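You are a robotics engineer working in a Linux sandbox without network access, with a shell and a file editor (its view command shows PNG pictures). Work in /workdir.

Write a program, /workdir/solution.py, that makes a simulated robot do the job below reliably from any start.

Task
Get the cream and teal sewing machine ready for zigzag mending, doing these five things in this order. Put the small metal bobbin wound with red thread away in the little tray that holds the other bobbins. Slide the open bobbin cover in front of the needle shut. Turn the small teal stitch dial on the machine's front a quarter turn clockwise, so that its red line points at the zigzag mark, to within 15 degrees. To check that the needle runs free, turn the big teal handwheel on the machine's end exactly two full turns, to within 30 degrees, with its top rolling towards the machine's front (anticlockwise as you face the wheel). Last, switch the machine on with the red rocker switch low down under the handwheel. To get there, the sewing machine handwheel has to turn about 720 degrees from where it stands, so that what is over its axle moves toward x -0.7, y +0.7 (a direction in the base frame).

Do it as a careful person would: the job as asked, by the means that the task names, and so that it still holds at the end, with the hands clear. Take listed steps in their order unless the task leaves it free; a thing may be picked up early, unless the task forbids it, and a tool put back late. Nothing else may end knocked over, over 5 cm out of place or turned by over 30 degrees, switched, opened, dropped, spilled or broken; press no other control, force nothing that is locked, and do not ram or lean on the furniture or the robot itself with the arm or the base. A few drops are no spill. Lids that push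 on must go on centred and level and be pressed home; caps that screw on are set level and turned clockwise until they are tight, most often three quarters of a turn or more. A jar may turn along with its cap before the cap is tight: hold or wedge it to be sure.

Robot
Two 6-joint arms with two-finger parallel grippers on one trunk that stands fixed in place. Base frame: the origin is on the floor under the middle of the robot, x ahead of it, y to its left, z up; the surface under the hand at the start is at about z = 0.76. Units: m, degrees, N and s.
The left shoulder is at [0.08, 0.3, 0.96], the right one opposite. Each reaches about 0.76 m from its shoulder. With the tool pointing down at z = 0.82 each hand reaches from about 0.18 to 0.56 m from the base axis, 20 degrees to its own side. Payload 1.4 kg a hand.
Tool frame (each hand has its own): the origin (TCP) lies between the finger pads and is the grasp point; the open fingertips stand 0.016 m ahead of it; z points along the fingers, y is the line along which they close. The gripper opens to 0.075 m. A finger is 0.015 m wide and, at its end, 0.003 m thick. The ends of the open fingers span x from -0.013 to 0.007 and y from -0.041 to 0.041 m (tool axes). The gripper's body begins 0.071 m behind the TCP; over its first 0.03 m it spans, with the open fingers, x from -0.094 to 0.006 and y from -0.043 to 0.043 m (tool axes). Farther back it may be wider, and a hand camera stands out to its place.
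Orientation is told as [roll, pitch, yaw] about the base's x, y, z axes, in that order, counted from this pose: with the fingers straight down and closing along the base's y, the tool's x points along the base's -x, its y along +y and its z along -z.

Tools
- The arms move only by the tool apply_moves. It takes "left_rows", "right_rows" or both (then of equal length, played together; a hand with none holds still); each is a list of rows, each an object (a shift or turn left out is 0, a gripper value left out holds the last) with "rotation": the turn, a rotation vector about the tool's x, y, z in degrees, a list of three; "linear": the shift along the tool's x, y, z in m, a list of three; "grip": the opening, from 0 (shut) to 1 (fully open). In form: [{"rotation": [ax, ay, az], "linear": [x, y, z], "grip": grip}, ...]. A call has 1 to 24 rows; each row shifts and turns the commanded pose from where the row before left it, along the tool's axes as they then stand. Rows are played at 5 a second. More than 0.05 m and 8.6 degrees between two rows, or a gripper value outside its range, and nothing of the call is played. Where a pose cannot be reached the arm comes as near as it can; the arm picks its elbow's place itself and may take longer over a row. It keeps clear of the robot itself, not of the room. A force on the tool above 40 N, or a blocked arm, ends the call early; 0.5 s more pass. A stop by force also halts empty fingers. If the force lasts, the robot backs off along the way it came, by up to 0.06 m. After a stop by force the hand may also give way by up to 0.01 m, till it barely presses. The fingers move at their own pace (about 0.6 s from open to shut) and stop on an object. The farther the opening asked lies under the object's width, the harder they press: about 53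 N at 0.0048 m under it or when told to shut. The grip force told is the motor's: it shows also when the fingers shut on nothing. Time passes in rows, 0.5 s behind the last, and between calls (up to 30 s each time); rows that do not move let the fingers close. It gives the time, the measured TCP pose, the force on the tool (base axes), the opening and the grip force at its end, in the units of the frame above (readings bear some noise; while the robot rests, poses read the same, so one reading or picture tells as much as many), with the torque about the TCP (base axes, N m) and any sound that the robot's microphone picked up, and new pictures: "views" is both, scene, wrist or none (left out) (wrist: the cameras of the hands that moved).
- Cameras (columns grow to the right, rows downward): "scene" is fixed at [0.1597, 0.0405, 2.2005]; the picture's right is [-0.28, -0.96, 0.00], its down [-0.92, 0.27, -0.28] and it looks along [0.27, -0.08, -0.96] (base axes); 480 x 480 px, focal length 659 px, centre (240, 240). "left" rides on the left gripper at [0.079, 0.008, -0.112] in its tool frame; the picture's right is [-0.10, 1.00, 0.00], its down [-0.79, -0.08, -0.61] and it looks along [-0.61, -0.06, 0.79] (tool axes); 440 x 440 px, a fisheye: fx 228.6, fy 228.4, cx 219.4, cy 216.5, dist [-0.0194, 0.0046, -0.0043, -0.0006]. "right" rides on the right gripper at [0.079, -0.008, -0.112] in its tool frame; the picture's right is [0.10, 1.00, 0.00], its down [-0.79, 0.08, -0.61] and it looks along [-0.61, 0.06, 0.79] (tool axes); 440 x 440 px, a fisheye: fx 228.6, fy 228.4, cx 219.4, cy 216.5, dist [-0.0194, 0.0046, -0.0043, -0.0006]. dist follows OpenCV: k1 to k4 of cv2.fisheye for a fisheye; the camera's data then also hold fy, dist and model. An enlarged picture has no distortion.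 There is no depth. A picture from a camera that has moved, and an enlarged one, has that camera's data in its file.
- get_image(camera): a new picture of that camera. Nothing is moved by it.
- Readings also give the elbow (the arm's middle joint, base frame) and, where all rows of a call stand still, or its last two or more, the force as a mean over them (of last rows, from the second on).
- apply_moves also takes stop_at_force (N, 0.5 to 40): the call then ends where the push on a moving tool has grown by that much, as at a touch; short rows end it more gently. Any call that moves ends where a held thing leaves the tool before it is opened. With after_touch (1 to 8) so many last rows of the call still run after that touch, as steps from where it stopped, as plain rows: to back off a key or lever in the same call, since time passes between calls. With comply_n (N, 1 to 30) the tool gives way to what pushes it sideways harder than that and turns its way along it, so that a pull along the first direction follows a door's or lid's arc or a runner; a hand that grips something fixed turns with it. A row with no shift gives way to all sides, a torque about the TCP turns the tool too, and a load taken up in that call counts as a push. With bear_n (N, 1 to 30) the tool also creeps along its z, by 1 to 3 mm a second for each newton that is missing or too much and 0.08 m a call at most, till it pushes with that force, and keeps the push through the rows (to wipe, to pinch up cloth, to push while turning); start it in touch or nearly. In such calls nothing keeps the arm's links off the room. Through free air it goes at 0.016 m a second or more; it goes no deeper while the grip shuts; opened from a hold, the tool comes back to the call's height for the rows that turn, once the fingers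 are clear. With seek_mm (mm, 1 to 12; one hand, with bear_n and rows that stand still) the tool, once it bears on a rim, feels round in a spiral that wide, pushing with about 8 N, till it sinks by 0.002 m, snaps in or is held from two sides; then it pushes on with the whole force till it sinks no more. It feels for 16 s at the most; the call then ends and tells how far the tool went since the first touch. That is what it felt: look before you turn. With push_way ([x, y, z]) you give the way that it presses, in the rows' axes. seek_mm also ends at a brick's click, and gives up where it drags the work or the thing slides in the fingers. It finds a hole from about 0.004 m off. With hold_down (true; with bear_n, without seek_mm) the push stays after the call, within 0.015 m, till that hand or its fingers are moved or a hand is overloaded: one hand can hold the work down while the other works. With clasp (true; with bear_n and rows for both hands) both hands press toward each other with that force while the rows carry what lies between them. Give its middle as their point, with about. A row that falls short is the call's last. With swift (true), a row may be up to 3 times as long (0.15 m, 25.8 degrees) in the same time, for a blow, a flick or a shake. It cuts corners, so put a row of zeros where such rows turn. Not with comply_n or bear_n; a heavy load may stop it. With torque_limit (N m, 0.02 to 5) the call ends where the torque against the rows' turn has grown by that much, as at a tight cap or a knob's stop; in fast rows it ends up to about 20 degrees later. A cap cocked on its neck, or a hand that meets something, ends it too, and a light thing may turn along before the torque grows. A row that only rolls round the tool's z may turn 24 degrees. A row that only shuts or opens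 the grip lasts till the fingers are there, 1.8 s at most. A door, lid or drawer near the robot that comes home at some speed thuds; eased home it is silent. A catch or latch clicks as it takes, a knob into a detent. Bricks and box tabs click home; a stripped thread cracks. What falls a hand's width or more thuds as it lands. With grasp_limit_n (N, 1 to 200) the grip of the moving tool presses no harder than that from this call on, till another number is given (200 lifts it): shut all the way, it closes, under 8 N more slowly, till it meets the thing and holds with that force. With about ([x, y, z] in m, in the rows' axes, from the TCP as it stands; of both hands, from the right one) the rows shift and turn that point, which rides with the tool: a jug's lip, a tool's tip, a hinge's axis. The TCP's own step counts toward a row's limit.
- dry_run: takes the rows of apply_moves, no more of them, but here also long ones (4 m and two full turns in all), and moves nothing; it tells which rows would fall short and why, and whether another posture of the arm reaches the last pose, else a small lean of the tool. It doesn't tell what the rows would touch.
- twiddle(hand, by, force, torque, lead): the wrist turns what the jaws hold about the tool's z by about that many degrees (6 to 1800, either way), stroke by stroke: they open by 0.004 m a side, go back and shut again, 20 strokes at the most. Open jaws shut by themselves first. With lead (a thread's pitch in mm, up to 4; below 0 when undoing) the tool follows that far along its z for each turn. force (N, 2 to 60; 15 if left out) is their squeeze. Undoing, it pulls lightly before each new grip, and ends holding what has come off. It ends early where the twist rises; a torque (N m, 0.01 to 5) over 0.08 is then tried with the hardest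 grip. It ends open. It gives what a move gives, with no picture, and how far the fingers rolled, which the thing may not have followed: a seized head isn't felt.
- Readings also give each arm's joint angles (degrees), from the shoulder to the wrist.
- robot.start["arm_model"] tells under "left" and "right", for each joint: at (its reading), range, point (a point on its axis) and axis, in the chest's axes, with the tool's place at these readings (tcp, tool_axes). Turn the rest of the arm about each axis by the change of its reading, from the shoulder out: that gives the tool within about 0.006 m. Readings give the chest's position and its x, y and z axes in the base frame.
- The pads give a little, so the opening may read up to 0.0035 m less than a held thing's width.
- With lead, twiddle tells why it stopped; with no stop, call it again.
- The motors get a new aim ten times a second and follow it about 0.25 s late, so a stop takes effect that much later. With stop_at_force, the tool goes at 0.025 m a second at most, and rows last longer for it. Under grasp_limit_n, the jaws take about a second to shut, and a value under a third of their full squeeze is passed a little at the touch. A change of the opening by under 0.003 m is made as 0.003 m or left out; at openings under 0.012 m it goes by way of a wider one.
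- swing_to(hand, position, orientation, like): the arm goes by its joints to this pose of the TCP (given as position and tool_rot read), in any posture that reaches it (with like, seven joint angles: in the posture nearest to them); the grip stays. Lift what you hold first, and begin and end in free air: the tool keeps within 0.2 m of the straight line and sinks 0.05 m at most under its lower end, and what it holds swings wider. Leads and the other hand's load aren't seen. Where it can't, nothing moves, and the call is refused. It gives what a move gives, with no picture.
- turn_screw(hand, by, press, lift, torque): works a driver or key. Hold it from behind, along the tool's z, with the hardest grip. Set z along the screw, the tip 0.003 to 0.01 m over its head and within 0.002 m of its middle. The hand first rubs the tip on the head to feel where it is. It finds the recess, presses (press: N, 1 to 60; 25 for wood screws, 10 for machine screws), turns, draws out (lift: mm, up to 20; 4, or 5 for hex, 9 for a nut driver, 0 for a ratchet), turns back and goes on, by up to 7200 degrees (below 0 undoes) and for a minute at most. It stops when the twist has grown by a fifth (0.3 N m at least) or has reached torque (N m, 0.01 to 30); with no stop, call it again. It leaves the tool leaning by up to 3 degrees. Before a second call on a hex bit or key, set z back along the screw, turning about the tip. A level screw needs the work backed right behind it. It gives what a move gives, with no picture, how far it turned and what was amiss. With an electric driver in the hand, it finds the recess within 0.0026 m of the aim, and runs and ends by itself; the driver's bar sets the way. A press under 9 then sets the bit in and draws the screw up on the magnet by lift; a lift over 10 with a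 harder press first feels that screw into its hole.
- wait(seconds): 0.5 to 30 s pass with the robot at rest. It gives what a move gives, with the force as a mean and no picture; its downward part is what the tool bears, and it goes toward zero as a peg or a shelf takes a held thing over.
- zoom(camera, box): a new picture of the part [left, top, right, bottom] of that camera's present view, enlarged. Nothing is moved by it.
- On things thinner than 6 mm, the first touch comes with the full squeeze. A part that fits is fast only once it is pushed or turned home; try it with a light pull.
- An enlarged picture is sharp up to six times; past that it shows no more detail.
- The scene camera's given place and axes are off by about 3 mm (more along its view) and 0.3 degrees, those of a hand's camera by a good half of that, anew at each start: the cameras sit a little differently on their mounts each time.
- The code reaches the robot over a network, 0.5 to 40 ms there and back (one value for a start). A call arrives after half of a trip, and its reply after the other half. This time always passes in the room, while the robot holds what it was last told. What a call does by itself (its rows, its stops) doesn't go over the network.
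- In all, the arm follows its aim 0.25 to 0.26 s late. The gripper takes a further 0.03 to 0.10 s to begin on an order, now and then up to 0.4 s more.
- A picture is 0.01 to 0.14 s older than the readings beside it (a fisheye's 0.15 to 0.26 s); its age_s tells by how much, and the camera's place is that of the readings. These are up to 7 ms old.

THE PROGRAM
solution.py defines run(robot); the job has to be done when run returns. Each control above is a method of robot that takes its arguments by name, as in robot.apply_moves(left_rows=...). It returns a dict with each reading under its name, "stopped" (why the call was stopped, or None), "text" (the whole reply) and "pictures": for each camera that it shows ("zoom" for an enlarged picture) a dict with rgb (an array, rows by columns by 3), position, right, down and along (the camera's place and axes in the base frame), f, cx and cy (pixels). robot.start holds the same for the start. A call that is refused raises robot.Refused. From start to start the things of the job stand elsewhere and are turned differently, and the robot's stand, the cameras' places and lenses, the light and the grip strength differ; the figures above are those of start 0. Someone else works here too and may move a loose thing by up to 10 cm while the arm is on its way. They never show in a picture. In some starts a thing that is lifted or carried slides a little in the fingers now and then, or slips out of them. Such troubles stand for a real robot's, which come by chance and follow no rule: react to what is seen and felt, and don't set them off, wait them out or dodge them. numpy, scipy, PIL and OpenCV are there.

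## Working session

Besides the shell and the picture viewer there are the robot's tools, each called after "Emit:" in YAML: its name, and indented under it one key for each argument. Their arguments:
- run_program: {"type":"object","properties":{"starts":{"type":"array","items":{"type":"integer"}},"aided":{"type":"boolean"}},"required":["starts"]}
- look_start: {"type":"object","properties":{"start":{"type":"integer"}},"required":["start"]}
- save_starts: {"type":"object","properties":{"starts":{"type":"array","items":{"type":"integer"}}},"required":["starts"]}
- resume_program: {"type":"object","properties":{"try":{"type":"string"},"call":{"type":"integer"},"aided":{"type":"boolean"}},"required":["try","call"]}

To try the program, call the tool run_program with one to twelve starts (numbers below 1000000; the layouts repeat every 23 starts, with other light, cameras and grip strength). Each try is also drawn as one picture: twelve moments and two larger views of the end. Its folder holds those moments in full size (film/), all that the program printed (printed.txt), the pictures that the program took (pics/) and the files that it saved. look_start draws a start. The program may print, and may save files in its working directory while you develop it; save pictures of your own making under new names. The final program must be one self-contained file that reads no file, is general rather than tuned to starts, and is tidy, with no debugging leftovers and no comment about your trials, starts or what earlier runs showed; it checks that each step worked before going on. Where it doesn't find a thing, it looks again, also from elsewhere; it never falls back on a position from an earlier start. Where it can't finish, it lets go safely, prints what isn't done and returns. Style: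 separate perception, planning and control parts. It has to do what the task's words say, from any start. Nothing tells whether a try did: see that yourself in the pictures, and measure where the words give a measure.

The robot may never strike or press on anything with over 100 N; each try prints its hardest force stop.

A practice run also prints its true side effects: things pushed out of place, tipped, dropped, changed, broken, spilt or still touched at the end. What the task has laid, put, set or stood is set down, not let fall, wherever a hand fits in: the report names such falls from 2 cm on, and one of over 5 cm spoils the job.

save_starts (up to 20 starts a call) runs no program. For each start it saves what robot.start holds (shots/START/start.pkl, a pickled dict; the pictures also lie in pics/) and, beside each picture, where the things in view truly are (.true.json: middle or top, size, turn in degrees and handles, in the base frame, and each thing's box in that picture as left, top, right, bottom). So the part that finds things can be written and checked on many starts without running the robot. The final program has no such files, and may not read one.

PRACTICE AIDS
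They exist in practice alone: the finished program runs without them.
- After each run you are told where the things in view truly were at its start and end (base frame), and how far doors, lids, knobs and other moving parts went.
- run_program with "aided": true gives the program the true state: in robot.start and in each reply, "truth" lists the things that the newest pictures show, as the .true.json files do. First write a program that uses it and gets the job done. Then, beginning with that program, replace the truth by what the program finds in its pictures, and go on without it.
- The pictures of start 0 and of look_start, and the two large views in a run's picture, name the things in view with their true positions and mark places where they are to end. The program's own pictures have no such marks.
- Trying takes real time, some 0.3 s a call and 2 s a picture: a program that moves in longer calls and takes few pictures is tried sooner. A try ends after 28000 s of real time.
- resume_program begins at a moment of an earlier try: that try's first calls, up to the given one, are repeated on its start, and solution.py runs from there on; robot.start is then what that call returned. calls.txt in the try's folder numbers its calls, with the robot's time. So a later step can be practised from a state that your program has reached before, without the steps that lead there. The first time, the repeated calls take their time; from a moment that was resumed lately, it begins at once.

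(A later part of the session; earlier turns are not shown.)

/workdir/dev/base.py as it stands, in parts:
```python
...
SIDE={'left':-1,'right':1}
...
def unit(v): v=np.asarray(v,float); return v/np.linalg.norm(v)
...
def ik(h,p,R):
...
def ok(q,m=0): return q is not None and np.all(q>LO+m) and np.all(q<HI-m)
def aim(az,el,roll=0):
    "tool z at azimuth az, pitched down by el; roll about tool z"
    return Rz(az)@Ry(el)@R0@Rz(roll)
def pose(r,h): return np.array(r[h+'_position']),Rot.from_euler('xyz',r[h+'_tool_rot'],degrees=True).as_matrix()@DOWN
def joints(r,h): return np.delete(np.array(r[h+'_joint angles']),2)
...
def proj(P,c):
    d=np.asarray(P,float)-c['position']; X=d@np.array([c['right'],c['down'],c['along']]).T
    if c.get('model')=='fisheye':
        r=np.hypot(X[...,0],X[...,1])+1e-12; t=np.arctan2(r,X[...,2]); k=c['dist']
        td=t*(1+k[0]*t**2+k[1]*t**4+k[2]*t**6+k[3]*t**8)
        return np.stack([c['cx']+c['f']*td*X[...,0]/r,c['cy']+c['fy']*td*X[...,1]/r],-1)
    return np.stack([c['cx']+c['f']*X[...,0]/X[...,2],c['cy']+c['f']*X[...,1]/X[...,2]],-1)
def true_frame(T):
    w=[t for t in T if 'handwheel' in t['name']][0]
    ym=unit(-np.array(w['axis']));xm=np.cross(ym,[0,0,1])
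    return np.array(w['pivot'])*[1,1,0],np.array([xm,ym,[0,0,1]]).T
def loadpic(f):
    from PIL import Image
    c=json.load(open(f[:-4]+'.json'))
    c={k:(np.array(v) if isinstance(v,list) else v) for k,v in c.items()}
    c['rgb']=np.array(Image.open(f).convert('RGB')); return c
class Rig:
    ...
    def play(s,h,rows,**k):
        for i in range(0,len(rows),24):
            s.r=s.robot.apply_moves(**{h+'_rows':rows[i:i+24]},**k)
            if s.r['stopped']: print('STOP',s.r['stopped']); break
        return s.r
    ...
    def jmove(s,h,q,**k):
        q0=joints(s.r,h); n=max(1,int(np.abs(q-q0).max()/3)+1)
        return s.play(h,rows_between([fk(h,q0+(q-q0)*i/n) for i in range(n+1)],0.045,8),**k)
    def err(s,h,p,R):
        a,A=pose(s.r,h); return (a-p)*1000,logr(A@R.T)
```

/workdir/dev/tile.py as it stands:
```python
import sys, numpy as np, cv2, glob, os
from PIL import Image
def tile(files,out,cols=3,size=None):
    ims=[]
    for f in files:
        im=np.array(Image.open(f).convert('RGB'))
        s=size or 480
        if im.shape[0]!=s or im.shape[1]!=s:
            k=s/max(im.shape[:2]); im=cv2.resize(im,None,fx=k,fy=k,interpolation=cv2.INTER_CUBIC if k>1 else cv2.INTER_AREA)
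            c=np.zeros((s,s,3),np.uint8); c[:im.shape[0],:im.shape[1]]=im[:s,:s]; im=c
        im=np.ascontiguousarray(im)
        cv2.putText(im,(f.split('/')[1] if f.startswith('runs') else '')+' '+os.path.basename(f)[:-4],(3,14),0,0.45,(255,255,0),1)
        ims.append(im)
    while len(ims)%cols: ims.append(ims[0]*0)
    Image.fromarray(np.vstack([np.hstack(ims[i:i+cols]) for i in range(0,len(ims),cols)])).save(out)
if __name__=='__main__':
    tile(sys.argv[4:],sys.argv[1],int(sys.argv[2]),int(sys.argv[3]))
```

```bash
cd /workdir; cat > dev/e1.py <<'E'
def run(robot):
    g=Rig(robot); o,M=true_frame(robot.start['truth'])
    def show(tag,h):
        p,R=pose(g.r,h); print(tag,g.r['clock'],p,g.r[h+'_tool_rot'],g.r[h+'_wrist_force'],joints(g.r,h),g.r['stopped'])
    g.r=robot.apply_moves(right_rows=[dict(linear=[0,0,-0.025])]*4,left_rows=[dict(linear=[0,0,-0.025])]*4)
    h='left'; show('up',h)
    for i in range(2): g.play(h,[{}]*2) if False else g.play(h,[dict(linear=[0,0,0])]*2); show('zero',h)
    for ax in range(3):
        for d in (1,1,1,1,-1,-1,-1,-1,-1,-1,2):
            v=[0,0,0]; v[ax]=d*0.001; g.play(h,[dict(linear=v)]); show(f'step{ax} {d}',h)
    # views of the machine
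    for P,az,el,roll in [((-.30,.25,1.02),0,-10,0),((-.25,.10,1.0),-15,-10,0),((-.22,.33,0.93),0,30,0),((-.22,.33,0.90),0,20,90)]:
        p=o+M@P; R=M@aim(az,el,roll); q=ik(h,p,R); print('target',p,q)
        if not ok(q): continue
        g.jmove(h,q,views='none'); show('view',h); print(g.err(h,p,R))
        robot.get_image(camera=h)
        robot.zoom(camera=h,box=[120,30,320,230])
    h='right'
    for P,az,el,roll in [((-.05,-.12,1.0),60,0,-90),((-.08,-.12,.92),50,20,-60)]:
        p=o+M@P; R=M@aim(az,el,roll); q=ik(h,p,R); print('target',p,q)
        if not ok(q): continue
        g.jmove(h,q,views='none'); show('view',h); print(g.err(h,p,R))
        robot.get_image(camera=h)
        robot.zoom(camera=h,box=[120,30,320,230])
        g.play(h,[dict(grip=0)]*3)
        robot.get_image(camera=h)
    robot.get_image(camera='scene')
E
cat dev/base.py dev/e1.py > solution.py
```

```text
(no output)
```

Emit:
run_program:
  starts: [2]
  aided: true

```text
start 2: the program ran to its end; ended at 71 s after 63 calls; force stops 0; side effects: none; picture: runs/004_start2/film.png
truly, at the start (base frame, m): bobbin middle [0.493, 0.232, 0.766], turned -172.0 degrees; bobbin tray top [0.47, 0.32, 0.763], turned 180.0 degrees; sewing machine bobbin cover middle [0.593, 0.29, 0.837], slid to 0.042 (shut 0.0, open 0.042); sewing machine stitch dial middle [0.64, 0.007, 0.96], turned to 0.0 degrees (shut 0.0, open 180.0); sewing machine handwheel middle [0.72, -0.062, 1.0], turned to -0.0 degrees (shut 0.0, open 360.0); sewing machine power switch middle [0.7, -0.054, 0.805], turned to -7.0 degrees (shut -7.0, open 7.0); bobbin middle [0.419, 0.3, 0.77], turned 90.0 degrees; bobbin middle [0.419, 0.34, 0.77], turned 90.0 degrees; bobbin middle [0.453, 0.34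, 0.77], turned 90.0 degrees; bobbin tray middle [0.47, 0.32, 0.766], turned 180.0 degrees; thread spool middle [0.462, -0.22, 0.786], turned -180.0 degrees; bobbin middle [0.487, 0.3, 0.77], turned 90.0 degrees; bobbin middle [0.487, 0.34, 0.77], turned 90.0 degrees; bobbin middle [0.521, 0.3, 0.77], turned 90.0 degrees; bobbin middle [0.521, 0.34, 0.77], turned 90.0 degrees; thread spool middle [0.482, -0.17, 0.786], turned -180.0 degrees
truly, at the end (base frame, m): bobbin middle [0.493, 0.232, 0.766], turned -172.0 degrees; bobbin tray top [0.47, 0.32, 0.763], turned 180.0 degrees; sewing machine bobbin cover middle [0.593, 0.29, 0.837], slid to 0.042 (shut 0.0, open 0.042); sewing machine stitch dial middle [0.64, 0.007, 0.96], turned to 0.0 degrees (shut 0.0, open 180.0); sewing machine handwheel middle [0.72, -0.062, 1.0], turned to -0.0 degrees (shut 0.0, open 360.0); sewing machine power switch middle [0.7, -0.054, 0.805], turned to -7.0 degrees (shut -7.0, open 7.0); bobbin middle [0.521, 0.3, 0.77], turned 90.0 degrees; bobbin middle [0.487, 0.3, 0.77], turned 90.0 degrees; bobbin middle [0.521, 0.34, 0.77], turned 90.0 degrees; bobbin middle [0.487, 0.34, 0.77], turned 90.0 degrees; bobbin tray middle [0.47, 0.32, 0.766], turned 180.0 degrees; bobbin middle [0.453, 0.34, 0.77], turned 90.0 degrees; bobbin middle [0.419, 0.3, 0.77], turned 90.0 degrees; sewing machine start button middle [0.662, 0.288, 0.95], slid to -0.0 (shut 0.0, open 0.002); bobbin middle [0.419, 0.34, 0.77], turned 90.0 degrees; pin cushion middle [0.602, -0.258, 0.78]
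truly, parts that move: sewing machine bobbin cover slides from 0 (shut) to 42 (open) mm: 42 at the start, 42 to 42 on the way, 42 at the end; sewing machine stitch dial turns from 0 (shut) to 180 (open) degrees: 0 at the start, 0 to 0 on the way, 0 at the end; sewing machine handwheel turns from 0 (shut) to 360 (open) degrees: -0 at the start, -0 to -0 on the way, -0 at the end; sewing machine power switch turns from -7 (shut) to 7 (open) degrees: -7 at the start, -7 to -7 on the way, -7 at the end; sewing machine start button slides from 0 (shut) to 2 (open) mm: -0 at the start, -0 to -0 on the way, -0 at the end; sewing machine speed slider slides from 0 (shut) to 50 (open) mm: 0 at the start, 0 to 0 on the way, 0 at the end; sewing machine needle bar slides from 0 (shut) to 11 (open) mm: 0 at the start, 0 to 0 on the way, 0 at the end
6] [-1.2, -0.2, -0.6] [ 0.  24.2 74.2 81.3 89.6 -0.5] None
step2 1 22.7 [0.397  0.2993 0.9838] [-0.4, -0.4, -0.5] [4.1, -1.1, 2.1] [ 0.  24.2 74.2 81.2 89.6 -0.5] None
step2 -1 23.4 [0.397  0.2989 0.9837] [-0.4, -0.4, -0.6] [1.0, 0.6, 2.1] [ 0.1 24.2 74.2 81.2 89.6 -0.5] None
step2 -1 24.2 [0.3968 0.2991 0.9837] [-0.4, -0.3, -0.6] [0.9, 0.2, 0.3] [ 0.  24.2 74.2 81.3 89.6 -0.5] None
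step2 -1 24.9 [0.3963 0.2994 0.984 ] [-0.4, -0.1, -0.6] [-2.4, -0.3, -1.7] [ 0.  24.2 74.2 81.5 89.6 -0.6] None
step2 -1 25.7 [0.3963 0.2994 0.984 ] [-0.4, -0.2, -0.6] [-1.8, -0.3, -1.3] [ 0.  24.2 74.2 81.5 89.6 -0.6] None
step2 -1 26.4 [0.3963 0.2991 0.9856] [-0.4, -0.3, -0.6] [-3.2, 0.2, -2.5] [ 0.  24.2 73.7 81.8 89.6 -0.5] None
step2 -1 27.2 [0.3959 0.2988 0.9858] [-0.4, -0.2, -0.6] [-3.1, 0.4, -2.1] [ 0.1 24.2 73.7 81.9 89.6 -0.5] None
step2 2 27.9 [0.396  0.2989 0.9857] [-0.4, -0.2, -0.6] [-3.2, -0.1, -1.9] [ 0.1 24.2 73.7 81.8 89.6 -0.5] None
target [0.42 0.2  1.02] [ 27.9353  -6.46   163.564  -78.3909 117.4747  -5.2609]
view 40.4 [0.422  0.1991 1.0187] [179.8, -80.2, -179.9] [3.0, -0.9, -1.9] [ 27.8  -5.9 163.2 -78.3 117.2  -5.1] None
(array([ 2. , -0.9, -1.3]), array([ 0.0342,  0.2   , -0.097 ]))
target [0.47 0.05 1.  ] [ 40.0737  19.0094 140.8217 -80.8472 114.6671  -4.6448]
view 42.8 [0.4702 0.0552 1.001 ] [179.1, -80.0, 166.6] [-3.0, 4.3, 3.2] [ 39.7  18.4 141.4 -80.8 114.9  -4.9] None
(array([0.2, 5.2, 1. ]), array([ 0.1515, -0.0383,  0.7137]))
target [0.5  0.28 0.93] [  3.599    4.643  131.4282 -16.0222  93.1163   1.8013]
view 47.9 [0.4986 0.2737 0.9222] [0.3, -59.6, -0.7] [2.2, -1.5, -2.3] [  4.6   5.6 132.1 -17.2  93.7   2. ] None
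(array([-1.4, -6.3, -7.8]), array([ 0.1533,  0.3991, -0.4407]))
target [0.5  0.28 0.9 ] [ 12.7113  19.715  147.5663 -56.82   101.9331 -85.5885]
view 55.1 [0.5037 0.2817 0.9104] [70.7, -0.9, -89.9] [-0.4, 0.7, 2.5] [ 12.2  17.8 146.8 -55.  101.2 -85.1] None
(array([ 3.7,  1.7, 10.4]), array([-0.8994, -0.7008,  0.1055]))
target [ 0.67 -0.17  1.  ] [  0.9354  45.5257  93.3118 -48.8375  30.9354 -90.    ]
view 65.0 [ 0.6726 -0.1711  1.0119] [-90.4, 0.2, 149.5] [5.6, -0.1, 1.0] [  0.9  44.6  92.5 -47.8  31.5 -89.5] None
(array([ 2.6, -1.1, 11.9]), array([ 0.2448, -0.3743, -0.4993]))
target [ 0.64 -0.17  0.92] [  5.0902  37.3858  99.6487 -19.8349  48.4391 -78.8265]
view 69.3 [ 0.6389 -0.1688  0.9107] [-67.0, -28.2, 129.3] [0.8, -0.2, -1.2] [  5.1  38.5 100.  -20.8  47.9 -79.1] None
(array([-1.1,  1.2, -9.3]), array([0.0229, 0.2505, 0.5664]))
```

```bash
cd /workdir; head -32 runs/004_start2/printed.txt; python3 dev/tile.py view/a.png 4 440 $(ls runs/004_start2/pics/*.png | grep -v /000_)
```

```text
up 1.4 [0.3962 0.2985 0.9793] [-0.4, 0.6, -0.6] [-3.1, -0.9, -2.4] [ 0.1 24.9 74.3 81.4 89.6 -0.5] None
zero 2.3 [0.3963 0.2984 0.9794] [-0.4, 0.6, -0.6] [0.0, -1.0, -2.5] [ 0.1 24.9 74.3 81.3 89.6 -0.4] None
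zero 3.2 [0.3963 0.2984 0.9795] [-0.4, 0.6, -0.6] [0.5, -0.3, -0.9] [ 0.1 24.9 74.3 81.3 89.6 -0.4] None
step0 1 4.0 [0.3965 0.2982 0.9797] [-0.4, 0.5, -0.6] [3.4, 0.7, -1.4] [ 0.2 24.9 74.3 81.3 89.6 -0.4] None
step0 1 4.8 [0.3964 0.2984 0.9814] [-0.4, 0.2, -0.6] [6.0, -0.1, 0.8] [ 0.1 24.6 74.3 81.3 89.6 -0.4] None
step0 1 5.5 [0.3955 0.2983 0.9816] [-0.4, 0.2, -0.6] [4.9, 0.6, 1.4] [ 0.2 24.4 74.6 81.3 89.6 -0.4] None
step0 1 6.2 [0.3942 0.2984 0.9818] [-0.4, 0.2, -0.6] [5.1, -0.2, 2.4] [ 0.1 24.1 74.9 81.3 89.6 -0.4] None
step0 -1 7.0 [0.394  0.2983 0.9817] [-0.4, 0.3, -0.6] [1.9, -0.1, -0.4] [ 0.2 24.1 74.9 81.3 89.6 -0.4] None
step0 -1 7.7 [0.394  0.2985 0.9817] [-0.4, 0.3, -0.6] [-1.0, 0.6, -0.8] [ 0.1 24.1 74.9 81.3 89.6 -0.4] None
step0 -1 8.5 [0.3952 0.2984 0.9831] [-0.4, 0.0, -0.6] [-2.2, -0.4, -1.7] [ 0.2 24.1 74.5 81.3 89.6 -0.4] None
step0 -1 9.2 [0.3963 0.2983 0.9839] [-0.4, -0.3, -0.6] [-6.2, -0.7, -3.0] [ 0.2 24.2 74.3 81.3 89.6 -0.4] None
step0 -1 10.0 [0.3962 0.2983 0.9846] [-0.4, -0.3, -0.6] [-3.8, -0.6, -0.7] [ 0.1 24.1 74.1 81.5 89.6 -0.4] None
step0 -1 10.7 [0.3975 0.2982 0.9855] [-0.4, -0.5, -0.6] [-4.0, -0.4, -2.4] [ 0.2 24.2 73.7 81.5 89.6 -0.4] None
step0 2 11.5 [0.3976 0.2985 0.9856] [-0.4, -0.6, -0.5] [-0.5, -0.9, -0.4] [ 0.1 24.2 73.7 81.5 89.6 -0.5] None
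step1 1 12.2 [0.3976 0.2985 0.9856] [-0.4, -0.6, -0.5] [-0.2, -0.7, -0.4] [ 0.1 24.2 73.7 81.5 89.6 -0.4] None
step1 1 13.0 [0.3977 0.2988 0.9854] [-0.4, -0.5, -0.5] [-2.5, -0.1, -0.7] [ 0.  24.2 73.7 81.5 89.6 -0.5] None
step1 1 13.7 [0.3979 0.3    0.9855] [-0.4, -0.6, -0.4] [3.0, -0.8, 1.7] [-0.1 24.2 73.7 81.5 89.6 -0.6] None
step1 1 14.5 [0.3976 0.3011 0.9856] [-0.4, -0.6, -0.4] [1.5, -1.5, 2.6] [-0.3 24.2 73.7 81.5 89.6 -0.7] None
step1 -1 15.2 [0.3976 0.3007 0.9856] [-0.4, -0.6, -0.4] [0.7, -0.7, -0.1] [-0.2 24.2 73.8 81.5 89.6 -0.6] None
step1 -1 16.0 [0.3975 0.3006 0.9855] [-0.4, -0.6, -0.4] [-1.7, -0.2, -1.0] [-0.2 24.2 73.7 81.5 89.6 -0.6] None
step1 -1 16.7 [0.3971 0.3001 0.9856] [-0.4, -0.5, -0.5] [-0.3, 0.3, 0.0] [-0.1 24.2 73.7 81.6 89.6 -0.6] None
step1 -1 17.5 [0.3971 0.2993 0.9857] [-0.4, -0.4, -0.6] [-1.0, -0.2, -0.7] [ 0.  24.2 73.7 81.6 89.6 -0.6] None
step1 -1 18.2 [0.3972 0.2989 0.9856] [-0.4, -0.5, -0.6] [-1.0, 0.8, 0.1] [ 0.  24.2 73.7 81.6 89.6 -0.6] None
step1 -1 19.0 [0.3972 0.2984 0.9856] [-0.4, -0.5, -0.7] [-1.1, -0.1, 0.2] [ 0.1 24.2 73.7 81.6 89.6 -0.5] None
step1 2 19.7 [0.3972 0.2989 0.9856] [-0.4, -0.5, -0.6] [-0.5, -0.5, -0.3] [ 0.1 24.2 73.7 81.6 89.6 -0.5] None
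step2 1 20.4 [0.3974 0.2992 0.9856] [-0.4, -0.5, -0.6] [0.2, 0.5, 0.9] [ 0.  24.2 73.7 81.5 89.6 -0.6] None
step2 1 21.2 [0.3973 0.2992 0.9856] [-0.4, -0.5, -0.6] [0.7, 0.6, 0.9] [ 0.  24.2 73.7 81.5 89.6 -0.5] None
step2 1 21.9 [0.3968 0.299  0.9837] [-0.4, -0.3, -0.6] [-1.2, -0.2, -0.6] [ 0.  24.2 74.2 81.3 89.6 -0.5] None
step2 1 22.7 [0.397  0.2993 0.9838] [-0.4, -0.4, -0.5] [4.1, -1.1, 2.1] [ 0.  24.2 74.2 81.2 89.6 -0.5] None
step2 -1 23.4 [0.397  0.2989 0.9837] [-0.4, -0.4, -0.6] [1.0, 0.6, 2.1] [ 0.1 24.2 74.2 81.2 89.6 -0.5] None
step2 -1 24.2 [0.3968 0.2991 0.9837] [-0.4, -0.3, -0.6] [0.9, 0.2, 0.3] [ 0.  24.2 74.2 81.3 89.6 -0.5] None
step2 -1 24.9 [0.3963 0.2994 0.984 ] [-0.4, -0.1, -0.6] [-2.4, -0.3, -1.7] [ 0.  24.2 74.2 81.5 89.6 -0.6] None
```

View /workdir/view/a.png

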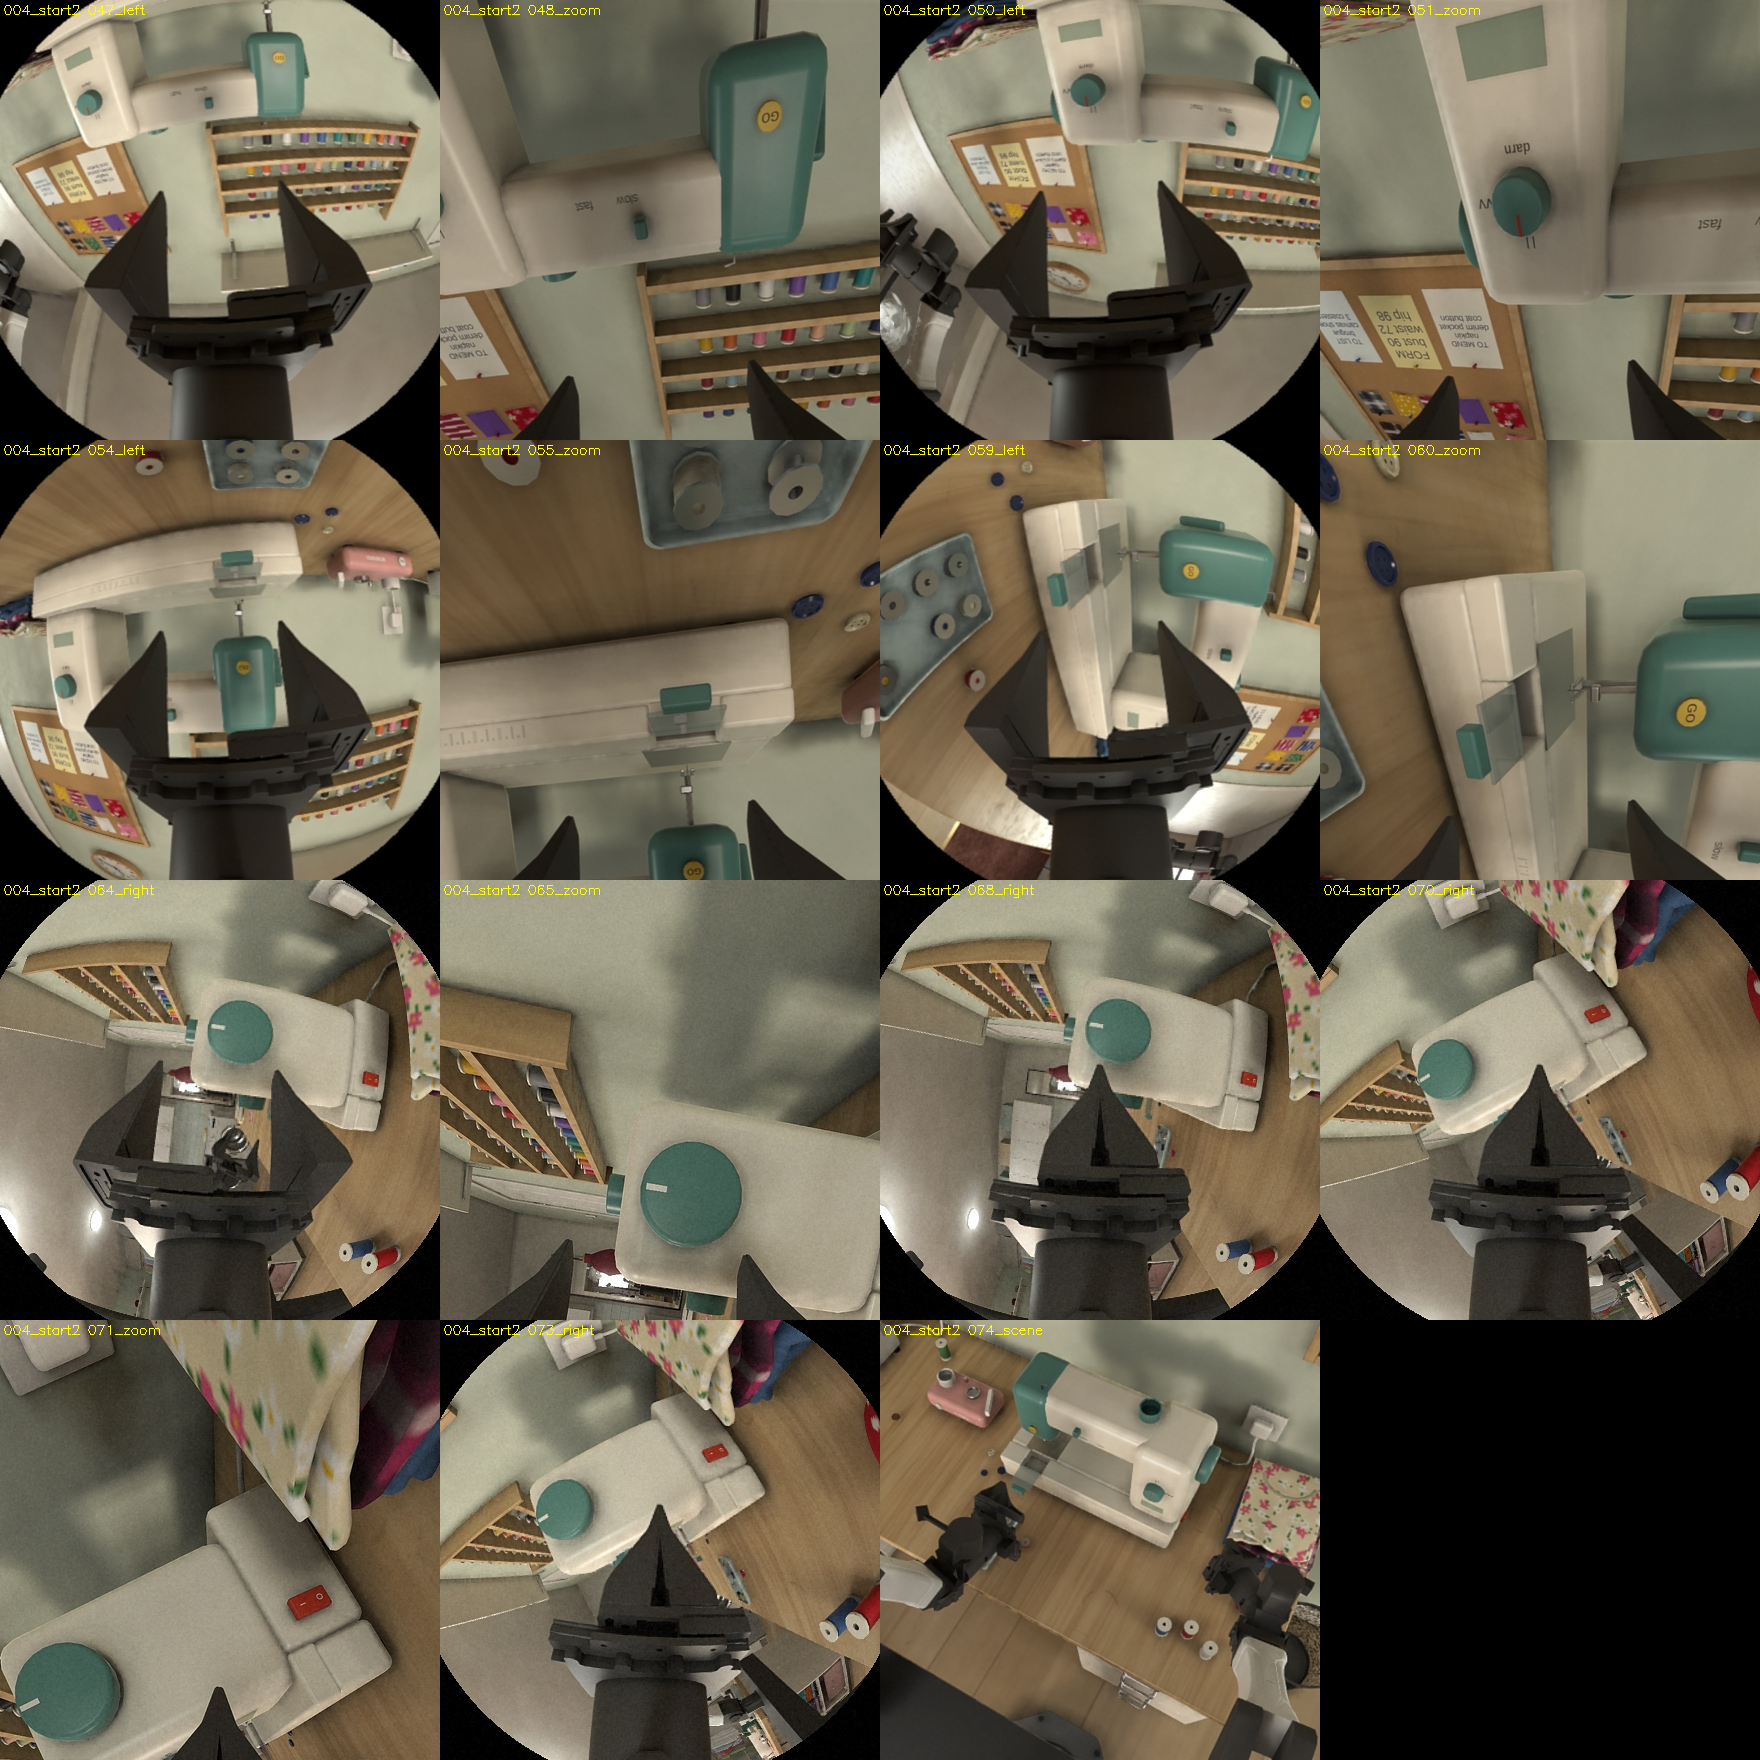

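```bash
cd /workdir; cat > dev/e2.py <<'E'
def run(robot):
    g=Rig(robot); o,M=true_frame(robot.start['truth']); log=[]
    def zoom(cam,P,half,tag):
        c=robot.get_image(camera=cam)['pictures'][cam] if cam!='scene' else robot.start['pictures']['scene']
        u=proj(P,c); n=c['rgb'].shape[0]; u=np.clip(u,half,n-half)
        z=robot.zoom(camera=cam,box=[int(u[0]-half),int(u[1]-half),int(u[0]+half),int(u[1]+half)])['pictures']['zoom']
        log.append((tag,z,{k:v for k,v in g.r.items() if k!='pictures'}))
    g.r=robot.apply_moves(right_rows=[dict(linear=[0,0,-0.025])]*4,left_rows=[dict(linear=[0,0,-0.025])]*4)
    c=robot.start['pictures']['scene']
    # hand side-on to the scene camera
    for h,p in (('left',np.array([0.40,0.12,1.0])),):
        d=unit(p-c['position'])
        for k,grip in ((0,0),(1,1)):
            x=unit(np.cross([0,0,1.],d)); 
            z=unit(np.cross(d,[0,1.,0])); z*=np.sign(z[0])
            y=d*np.sign(d[1]) if k==0 else np.cross(z,d)*np.sign(np.cross(z,d)[1])
            R=np.array([np.cross(y,z),y,z]).T
            q=ik(h,p+[0.1,0,0.1],R); print(q)
            if ok(q):
                g.jmove(h,q); g.play(h,[dict(grip=grip)]*3)
                P,A=pose(g.r,h)
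                zoom('scene',P+A@[-0.02,0,-0.09],100,'hand'); zoom('scene',P+A@[-0.03,0,-0.03],45,'hand')
    pickle.dump(log,open('log.pkl','wb'))
E
cat dev/base.py dev/e2.py > solution.py
```

```text
(no output)
```

Emit:
run_program:
  starts: [18]
  aided: true

```text
start 18: the program ran to its end; ended at 18 s after 11 calls; force stops 0; side effects: none; picture: runs/005_start18/film.png
truly, at the start (base frame, m): bobbin middle [0.524, 0.19, 0.766], turned 132.0 degrees; bobbin tray top [0.52, 0.32, 0.763], turned 180.0 degrees; sewing machine bobbin cover middle [0.643, 0.29, 0.837], slid to 0.042 (shut 0.0, open 0.042); sewing machine stitch dial middle [0.69, 0.007, 0.96], turned to 0.0 degrees (shut 0.0, open 180.0); sewing machine handwheel middle [0.77, -0.062, 1.0], turned to -0.0 degrees (shut 0.0, open 360.0); sewing machine power switch middle [0.75, -0.054, 0.805], turned to -7.0 degrees (shut -7.0, open 7.0); bobbin middle [0.469, 0.3, 0.77], turned 90.0 degrees; bobbin middle [0.469, 0.34, 0.77], turned 90.0 degrees; bobbin middle [0.503, 0.34, 0.77], turned 90.0 degrees; thread spool middle [0.512, -0.22, 0.786], turned -180.0 degrees; bobbin tray middle [0.52, 0.32, 0.766], turned 180.0 degrees; bobbin middle [0.537, 0.3, 0.77], turned 90.0 degrees; bobbin middle [0.537, 0.34, 0.77], turned 90.0 degrees; bobbin middle [0.571, 0.3, 0.77], turned 90.0 degrees; thread spool middle [0.532, -0.17, 0.786], turned -180.0 degrees; bobbin middle [0.571, 0.34, 0.77], turned 90.0 degrees
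truly, at the end (base frame, m): bobbin middle [0.524, 0.19, 0.766], turned 132.0 degrees; bobbin tray top [0.52, 0.32, 0.763], turned 180.0 degrees; sewing machine bobbin cover middle [0.643, 0.29, 0.837], slid to 0.042 (shut 0.0, open 0.042); sewing machine stitch dial middle [0.69, 0.007, 0.96], turned to 0.0 degrees (shut 0.0, open 180.0); sewing machine handwheel middle [0.77, -0.062, 1.0], turned to -0.0 degrees (shut 0.0, open 360.0); sewing machine power switch middle [0.75, -0.054, 0.805], turned to -7.0 degrees (shut -7.0, open 7.0); thread spool middle [0.512, -0.22, 0.786], turned -180.0 degrees; sewing machine speed slider middle [0.71, 0.182, 1.011], slid to 0.0 (shut 0.0, open 0.05); thread spool middle [0.532, -0.17, 0.786], turned -180.0 degrees; thread spool middle [0.512, -0.12, 0.786], turned -180.0 degrees; sewing machine start button middle [0.712, 0.288, 0.95], slid to -0.0 (shut 0.0, open 0.002); pin cushion middle [0.652, -0.258, 0.78]; sewing machine middle [0.77, 0.16, 0.915], turned -90.0 degrees; sewing machine needle bar middle [0.76, 0.289, 0.892], slid to 0.0 (shut 0.0, open 0.011); bobbin middle [0.469, 0.3, 0.77], turned 90.0 degrees; bobbin middle [0.537, 0.3, 0.77], turned 90.0 degrees
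truly, parts that move: sewing machine bobbin cover slides from 0 (shut) to 42 (open) mm: 42 at the start, 42 to 42 on the way, 42 at the end; sewing machine stitch dial turns from 0 (shut) to 180 (open) degrees: 0 at the start, 0 to 0 on the way, 0 at the end; sewing machine handwheel turns from 0 (shut) to 360 (open) degrees: -0 at the start, -0 to -0 on the way, -0 at the end; sewing machine power switch turns from -7 (shut) to 7 (open) degrees: -7 at the start, -7 to -7 on the way, -7 at the end; sewing machine speed slider slides from 0 (shut) to 50 (open) mm: 0 at the start, 0 to 0 on the way, 0 at the end; sewing machine start button slides from 0 (shut) to 2 (open) mm: -0 at the start, -0 to -0 on the way, -0 at the end; sewing machine needle bar slides from 0 (shut) to 11 (open) mm: 0 at the start, 0 to 0 on the way, 0 at the end
[ 26.236   -5.0611 118.4764  -7.0418 115.3073  72.9787]
[ 34.3801   1.9002 106.4424  -0.6328 123.0955 -14.2891]
```

```bash
cd /workdir; ls runs/005_start18; cat > dev/t_hand.py <<'E'
import sys; sys.path.insert(0,'dev')
from base import *
from PIL import Image
log=pickle.load(open('runs/005_start18/log.pkl','rb'))
ims=[]
for i,(tag,z,r) in enumerate(log):
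    im=cv2.resize((255*(z['rgb']/255.)**0.55).astype(np.uint8),None,fx=1.6,fy=1.6,interpolation=cv2.INTER_CUBIC)
    p,R=pose(r,'left')
    ax=0 if i<2 else 1
    for a in np.arange(-0.12,0.121,0.02):
        for b in np.arange(-0.3,0.03,0.02):
            v=np.zeros(3);v[ax]=a;v[2]=b
            if ax==1: v[0]=-0.02
            u=proj(p+R@v,z)*1.6
            cv2.circle(im,(int(u[0]),int(u[1])),4 if abs(a)+abs(b)<1e-6 else 2,(255,0,0) if abs(a)<1e-6 or abs(round(b*10)-b*10)<1e-6 else (0,255,0),-1)
    ims.append(im)
    print([t for t in r['truth'] if t['name']=='sewing machine'])
Image.fromarray(np.vstack([np.hstack(ims[:2]),np.hstack(ims[2:])])).save('view/a.png')
E
python3 dev/t_hand.py
```

```text
calls.txt
film
film.png
log.pkl
pics
printed.txt
solution.py
[{'name': 'sewing machine', 'centre': [0.77, 0.16, 0.915], 'size': [0.42, 0.19, 0.31], 'yaw': -90.0, 'tilt': 0, 'foot_top_z': [0.76, 1.07]}]
[{'name': 'sewing machine', 'centre': [0.77, 0.16, 0.915], 'size': [0.42, 0.19, 0.31], 'yaw': -90.0, 'tilt': 0, 'foot_top_z': [0.76, 1.07]}]
[{'name': 'sewing machine', 'centre': [0.77, 0.16, 0.915], 'size': [0.42, 0.19, 0.31], 'yaw': -90.0, 'tilt': 0, 'foot_top_z': [0.76, 1.07]}]
[{'name': 'sewing machine', 'centre': [0.77, 0.16, 0.915], 'size': [0.42, 0.19, 0.31], 'yaw': -90.0, 'tilt': 0, 'foot_top_z': [0.76, 1.07]}]
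```

View /workdir/view/a.png

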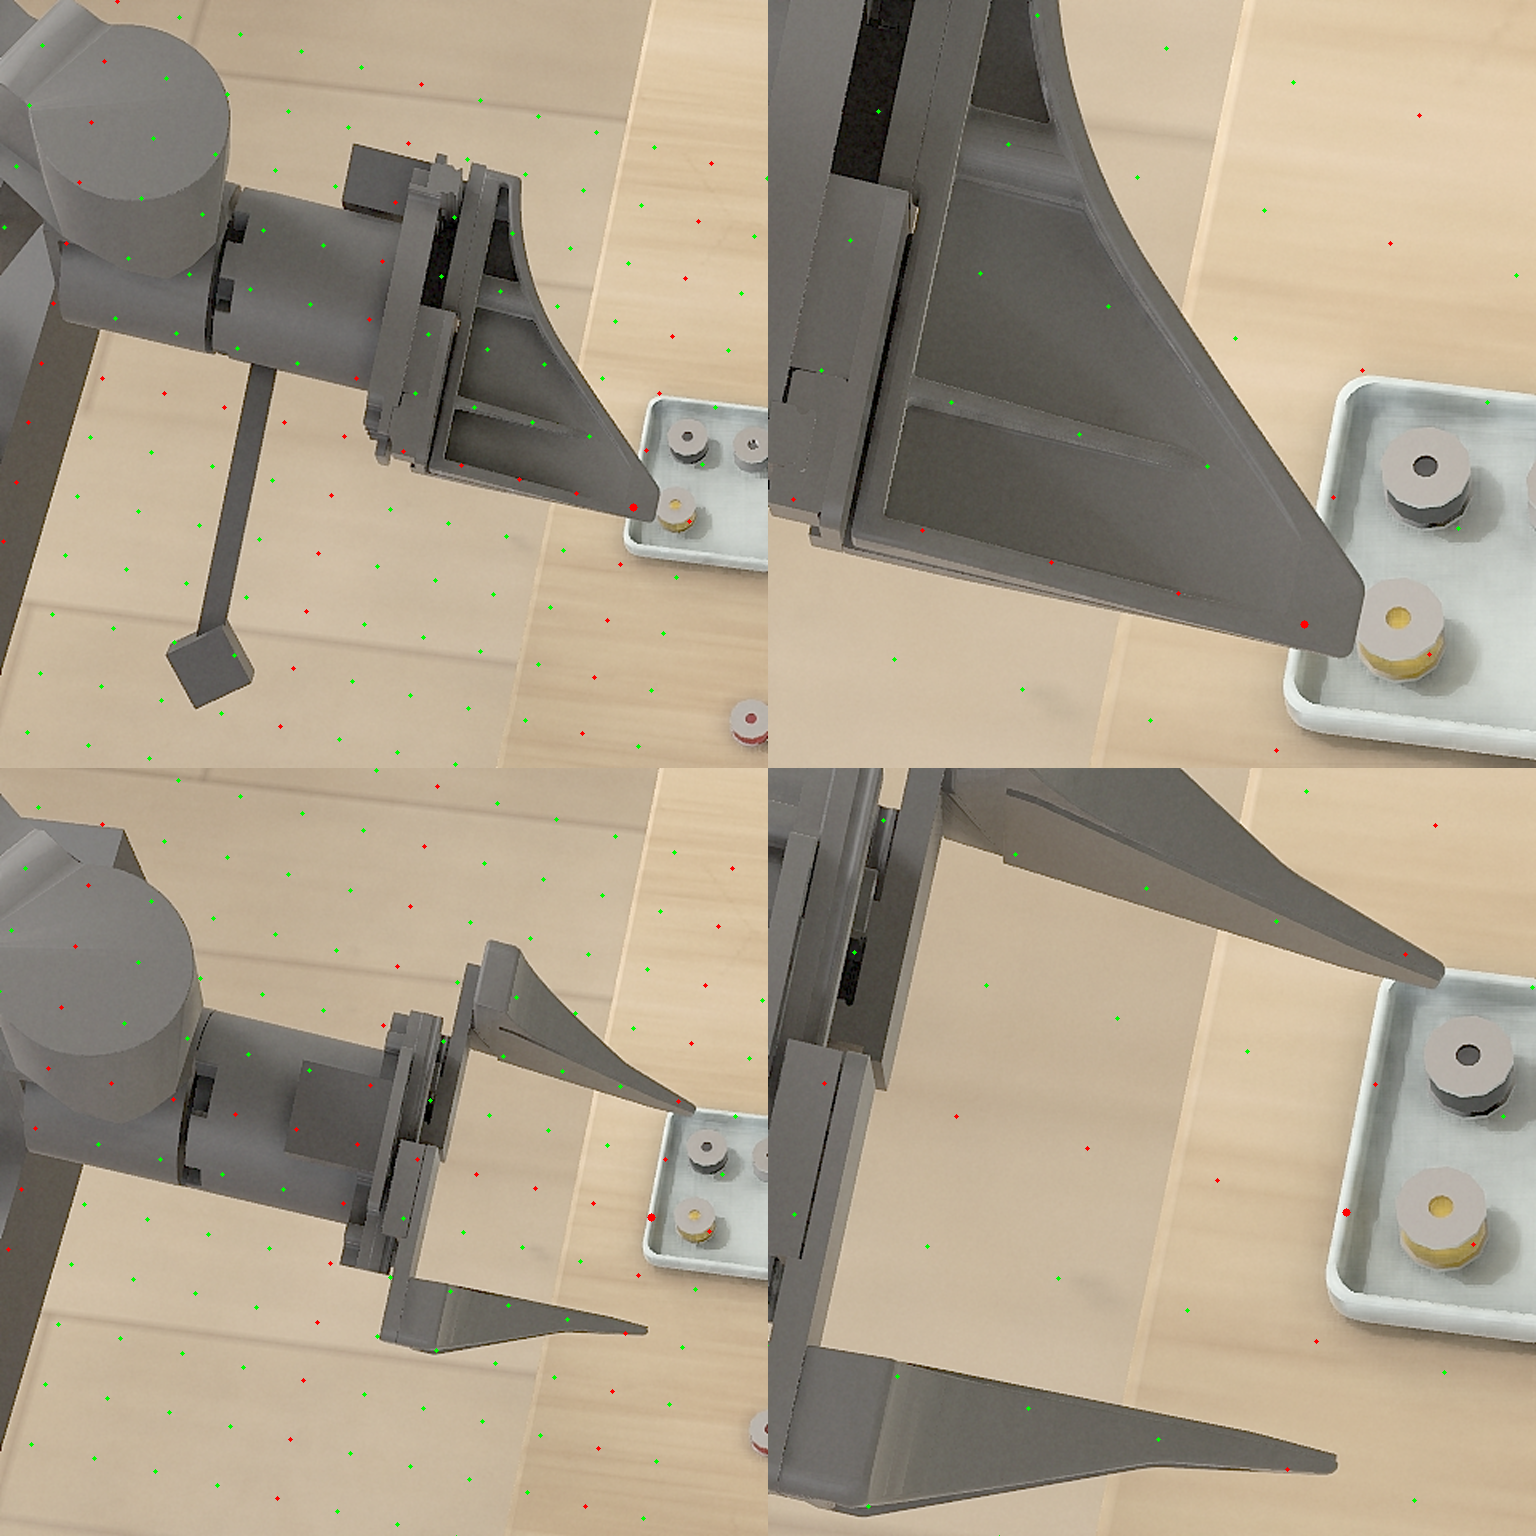

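```bash
cd /workdir; cat > dev/t_tip.py <<'E'
import sys; sys.path.insert(0,'dev')
from base import *
from PIL import Image
rows=[]
for s in (0,1,2,3,5,8):
    st=pickle.load(open(f'shots/{s}/start.pkl','rb')); ims=[]
    for h in SIDE:
        c=st['pictures'][h]; p,R=pose(st,h)
        for sy in(-1,1):
            u0=np.array([163,195]) if (h,sy)==('left',-1) else np.array([280,185]) if (h,sy)==('left',1) else np.array([160,185]) if sy<0 else np.array([277,195])
            x0,y0=u0-20
            im=cv2.resize(c['rgb'][y0:y0+40,x0:x0+40],None,fx=7,fy=7,interpolation=cv2.INTER_CUBIC)
            for x in(-0.008,0.005):
              for z,col in((0.016,(255,0,0)),(0.008,(0,255,0)),(0,(0,0,255))):
                u=(proj(p+R@[x,sy*0.0385,z],c)-[x0,y0])*7
                cv2.circle(im,(int(u[0]),int(u[1])),2,col,-1)
            ims.append(im)
    rows.append(np.hstack(ims))
Image.fromarray(np.vstack(rows[:4])).save('view/a.png')
E
python3 dev/t_tip.py
```

```text
(no output)
```

View /workdir/view/a.png

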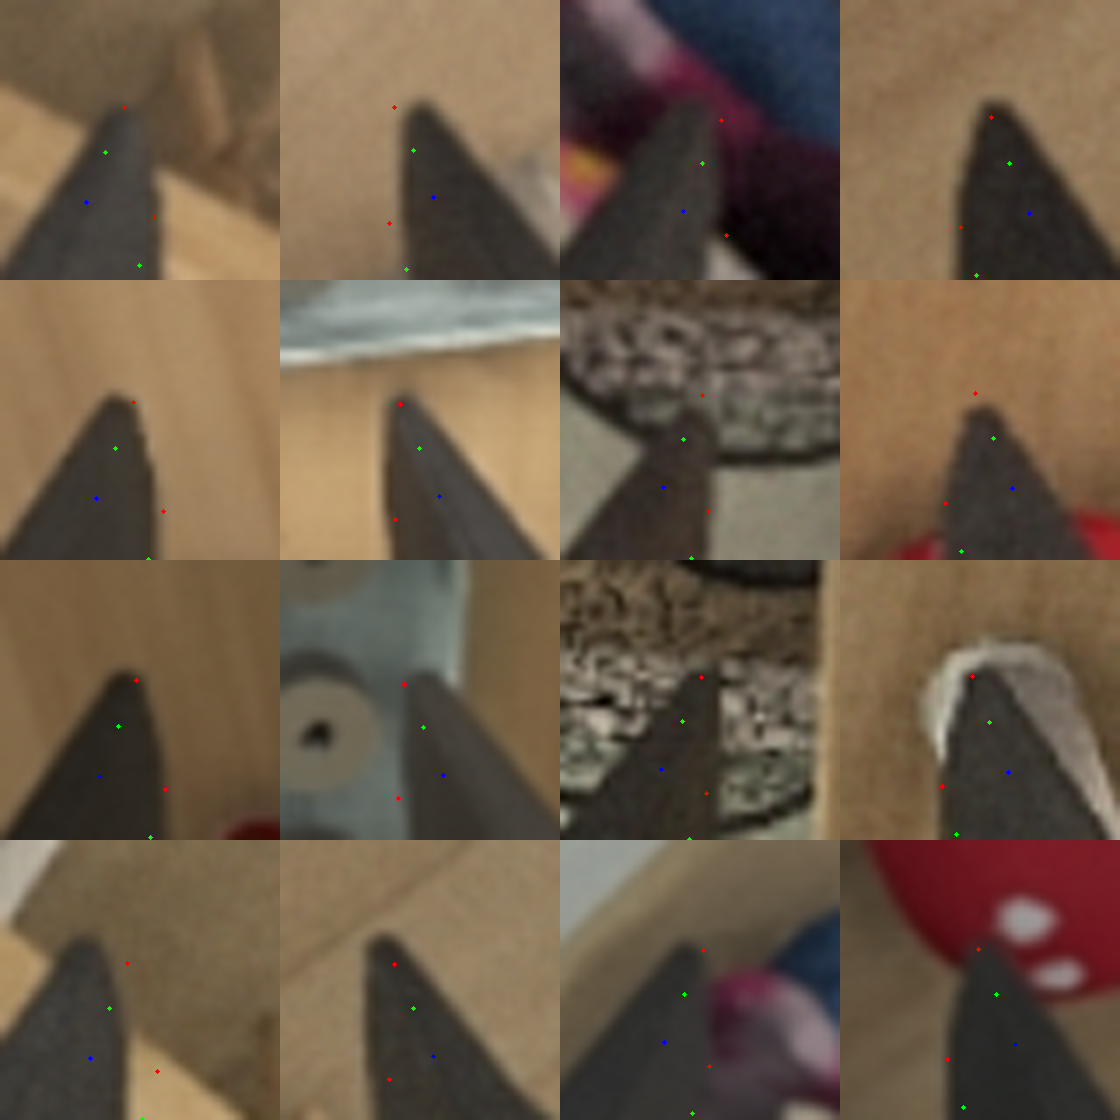

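```bash
cd /workdir; cat > dev/t_ov.py <<'E'
import sys,glob; sys.path.insert(0,'dev')
from base import *
from PIL import Image
o=np.array([0.72,-0.05,0])
PT=[(-.09,.057,.96),(0,-.024,1.0),(-.02,-.007,.805),(-.059,.338,.95),(-.06,.232,1.011),(-.146,.34,.834),(-.227,.282,.772)]+[(-.25+a,.37+b,.776) for a in(-.051,-.017,.017,.051) for b in(-.02,.02)]
ims=[]
for n in('000_left','047_left','050_left','054_left','059_left','064_right','070_right','000_right','074_scene'):
    c=loadpic(f'runs/004_start2/pics/{n}.png'); im=cv2.resize(c['rgb'],(600,600),interpolation=cv2.INTER_CUBIC); k=600/c['rgb'].shape[0]
    for P in PT:
        u=proj(o+P,c)*k; cv2.circle(im,(int(u[0]),int(u[1])),2,(255,0,255),-1)
    ims.append(im)
Image.fromarray(np.vstack([np.hstack(ims[i:i+3]) for i in(0,3,6)])).save('view/a.png')
E
python3 dev/t_ov.py
```

```text
(no output)
```

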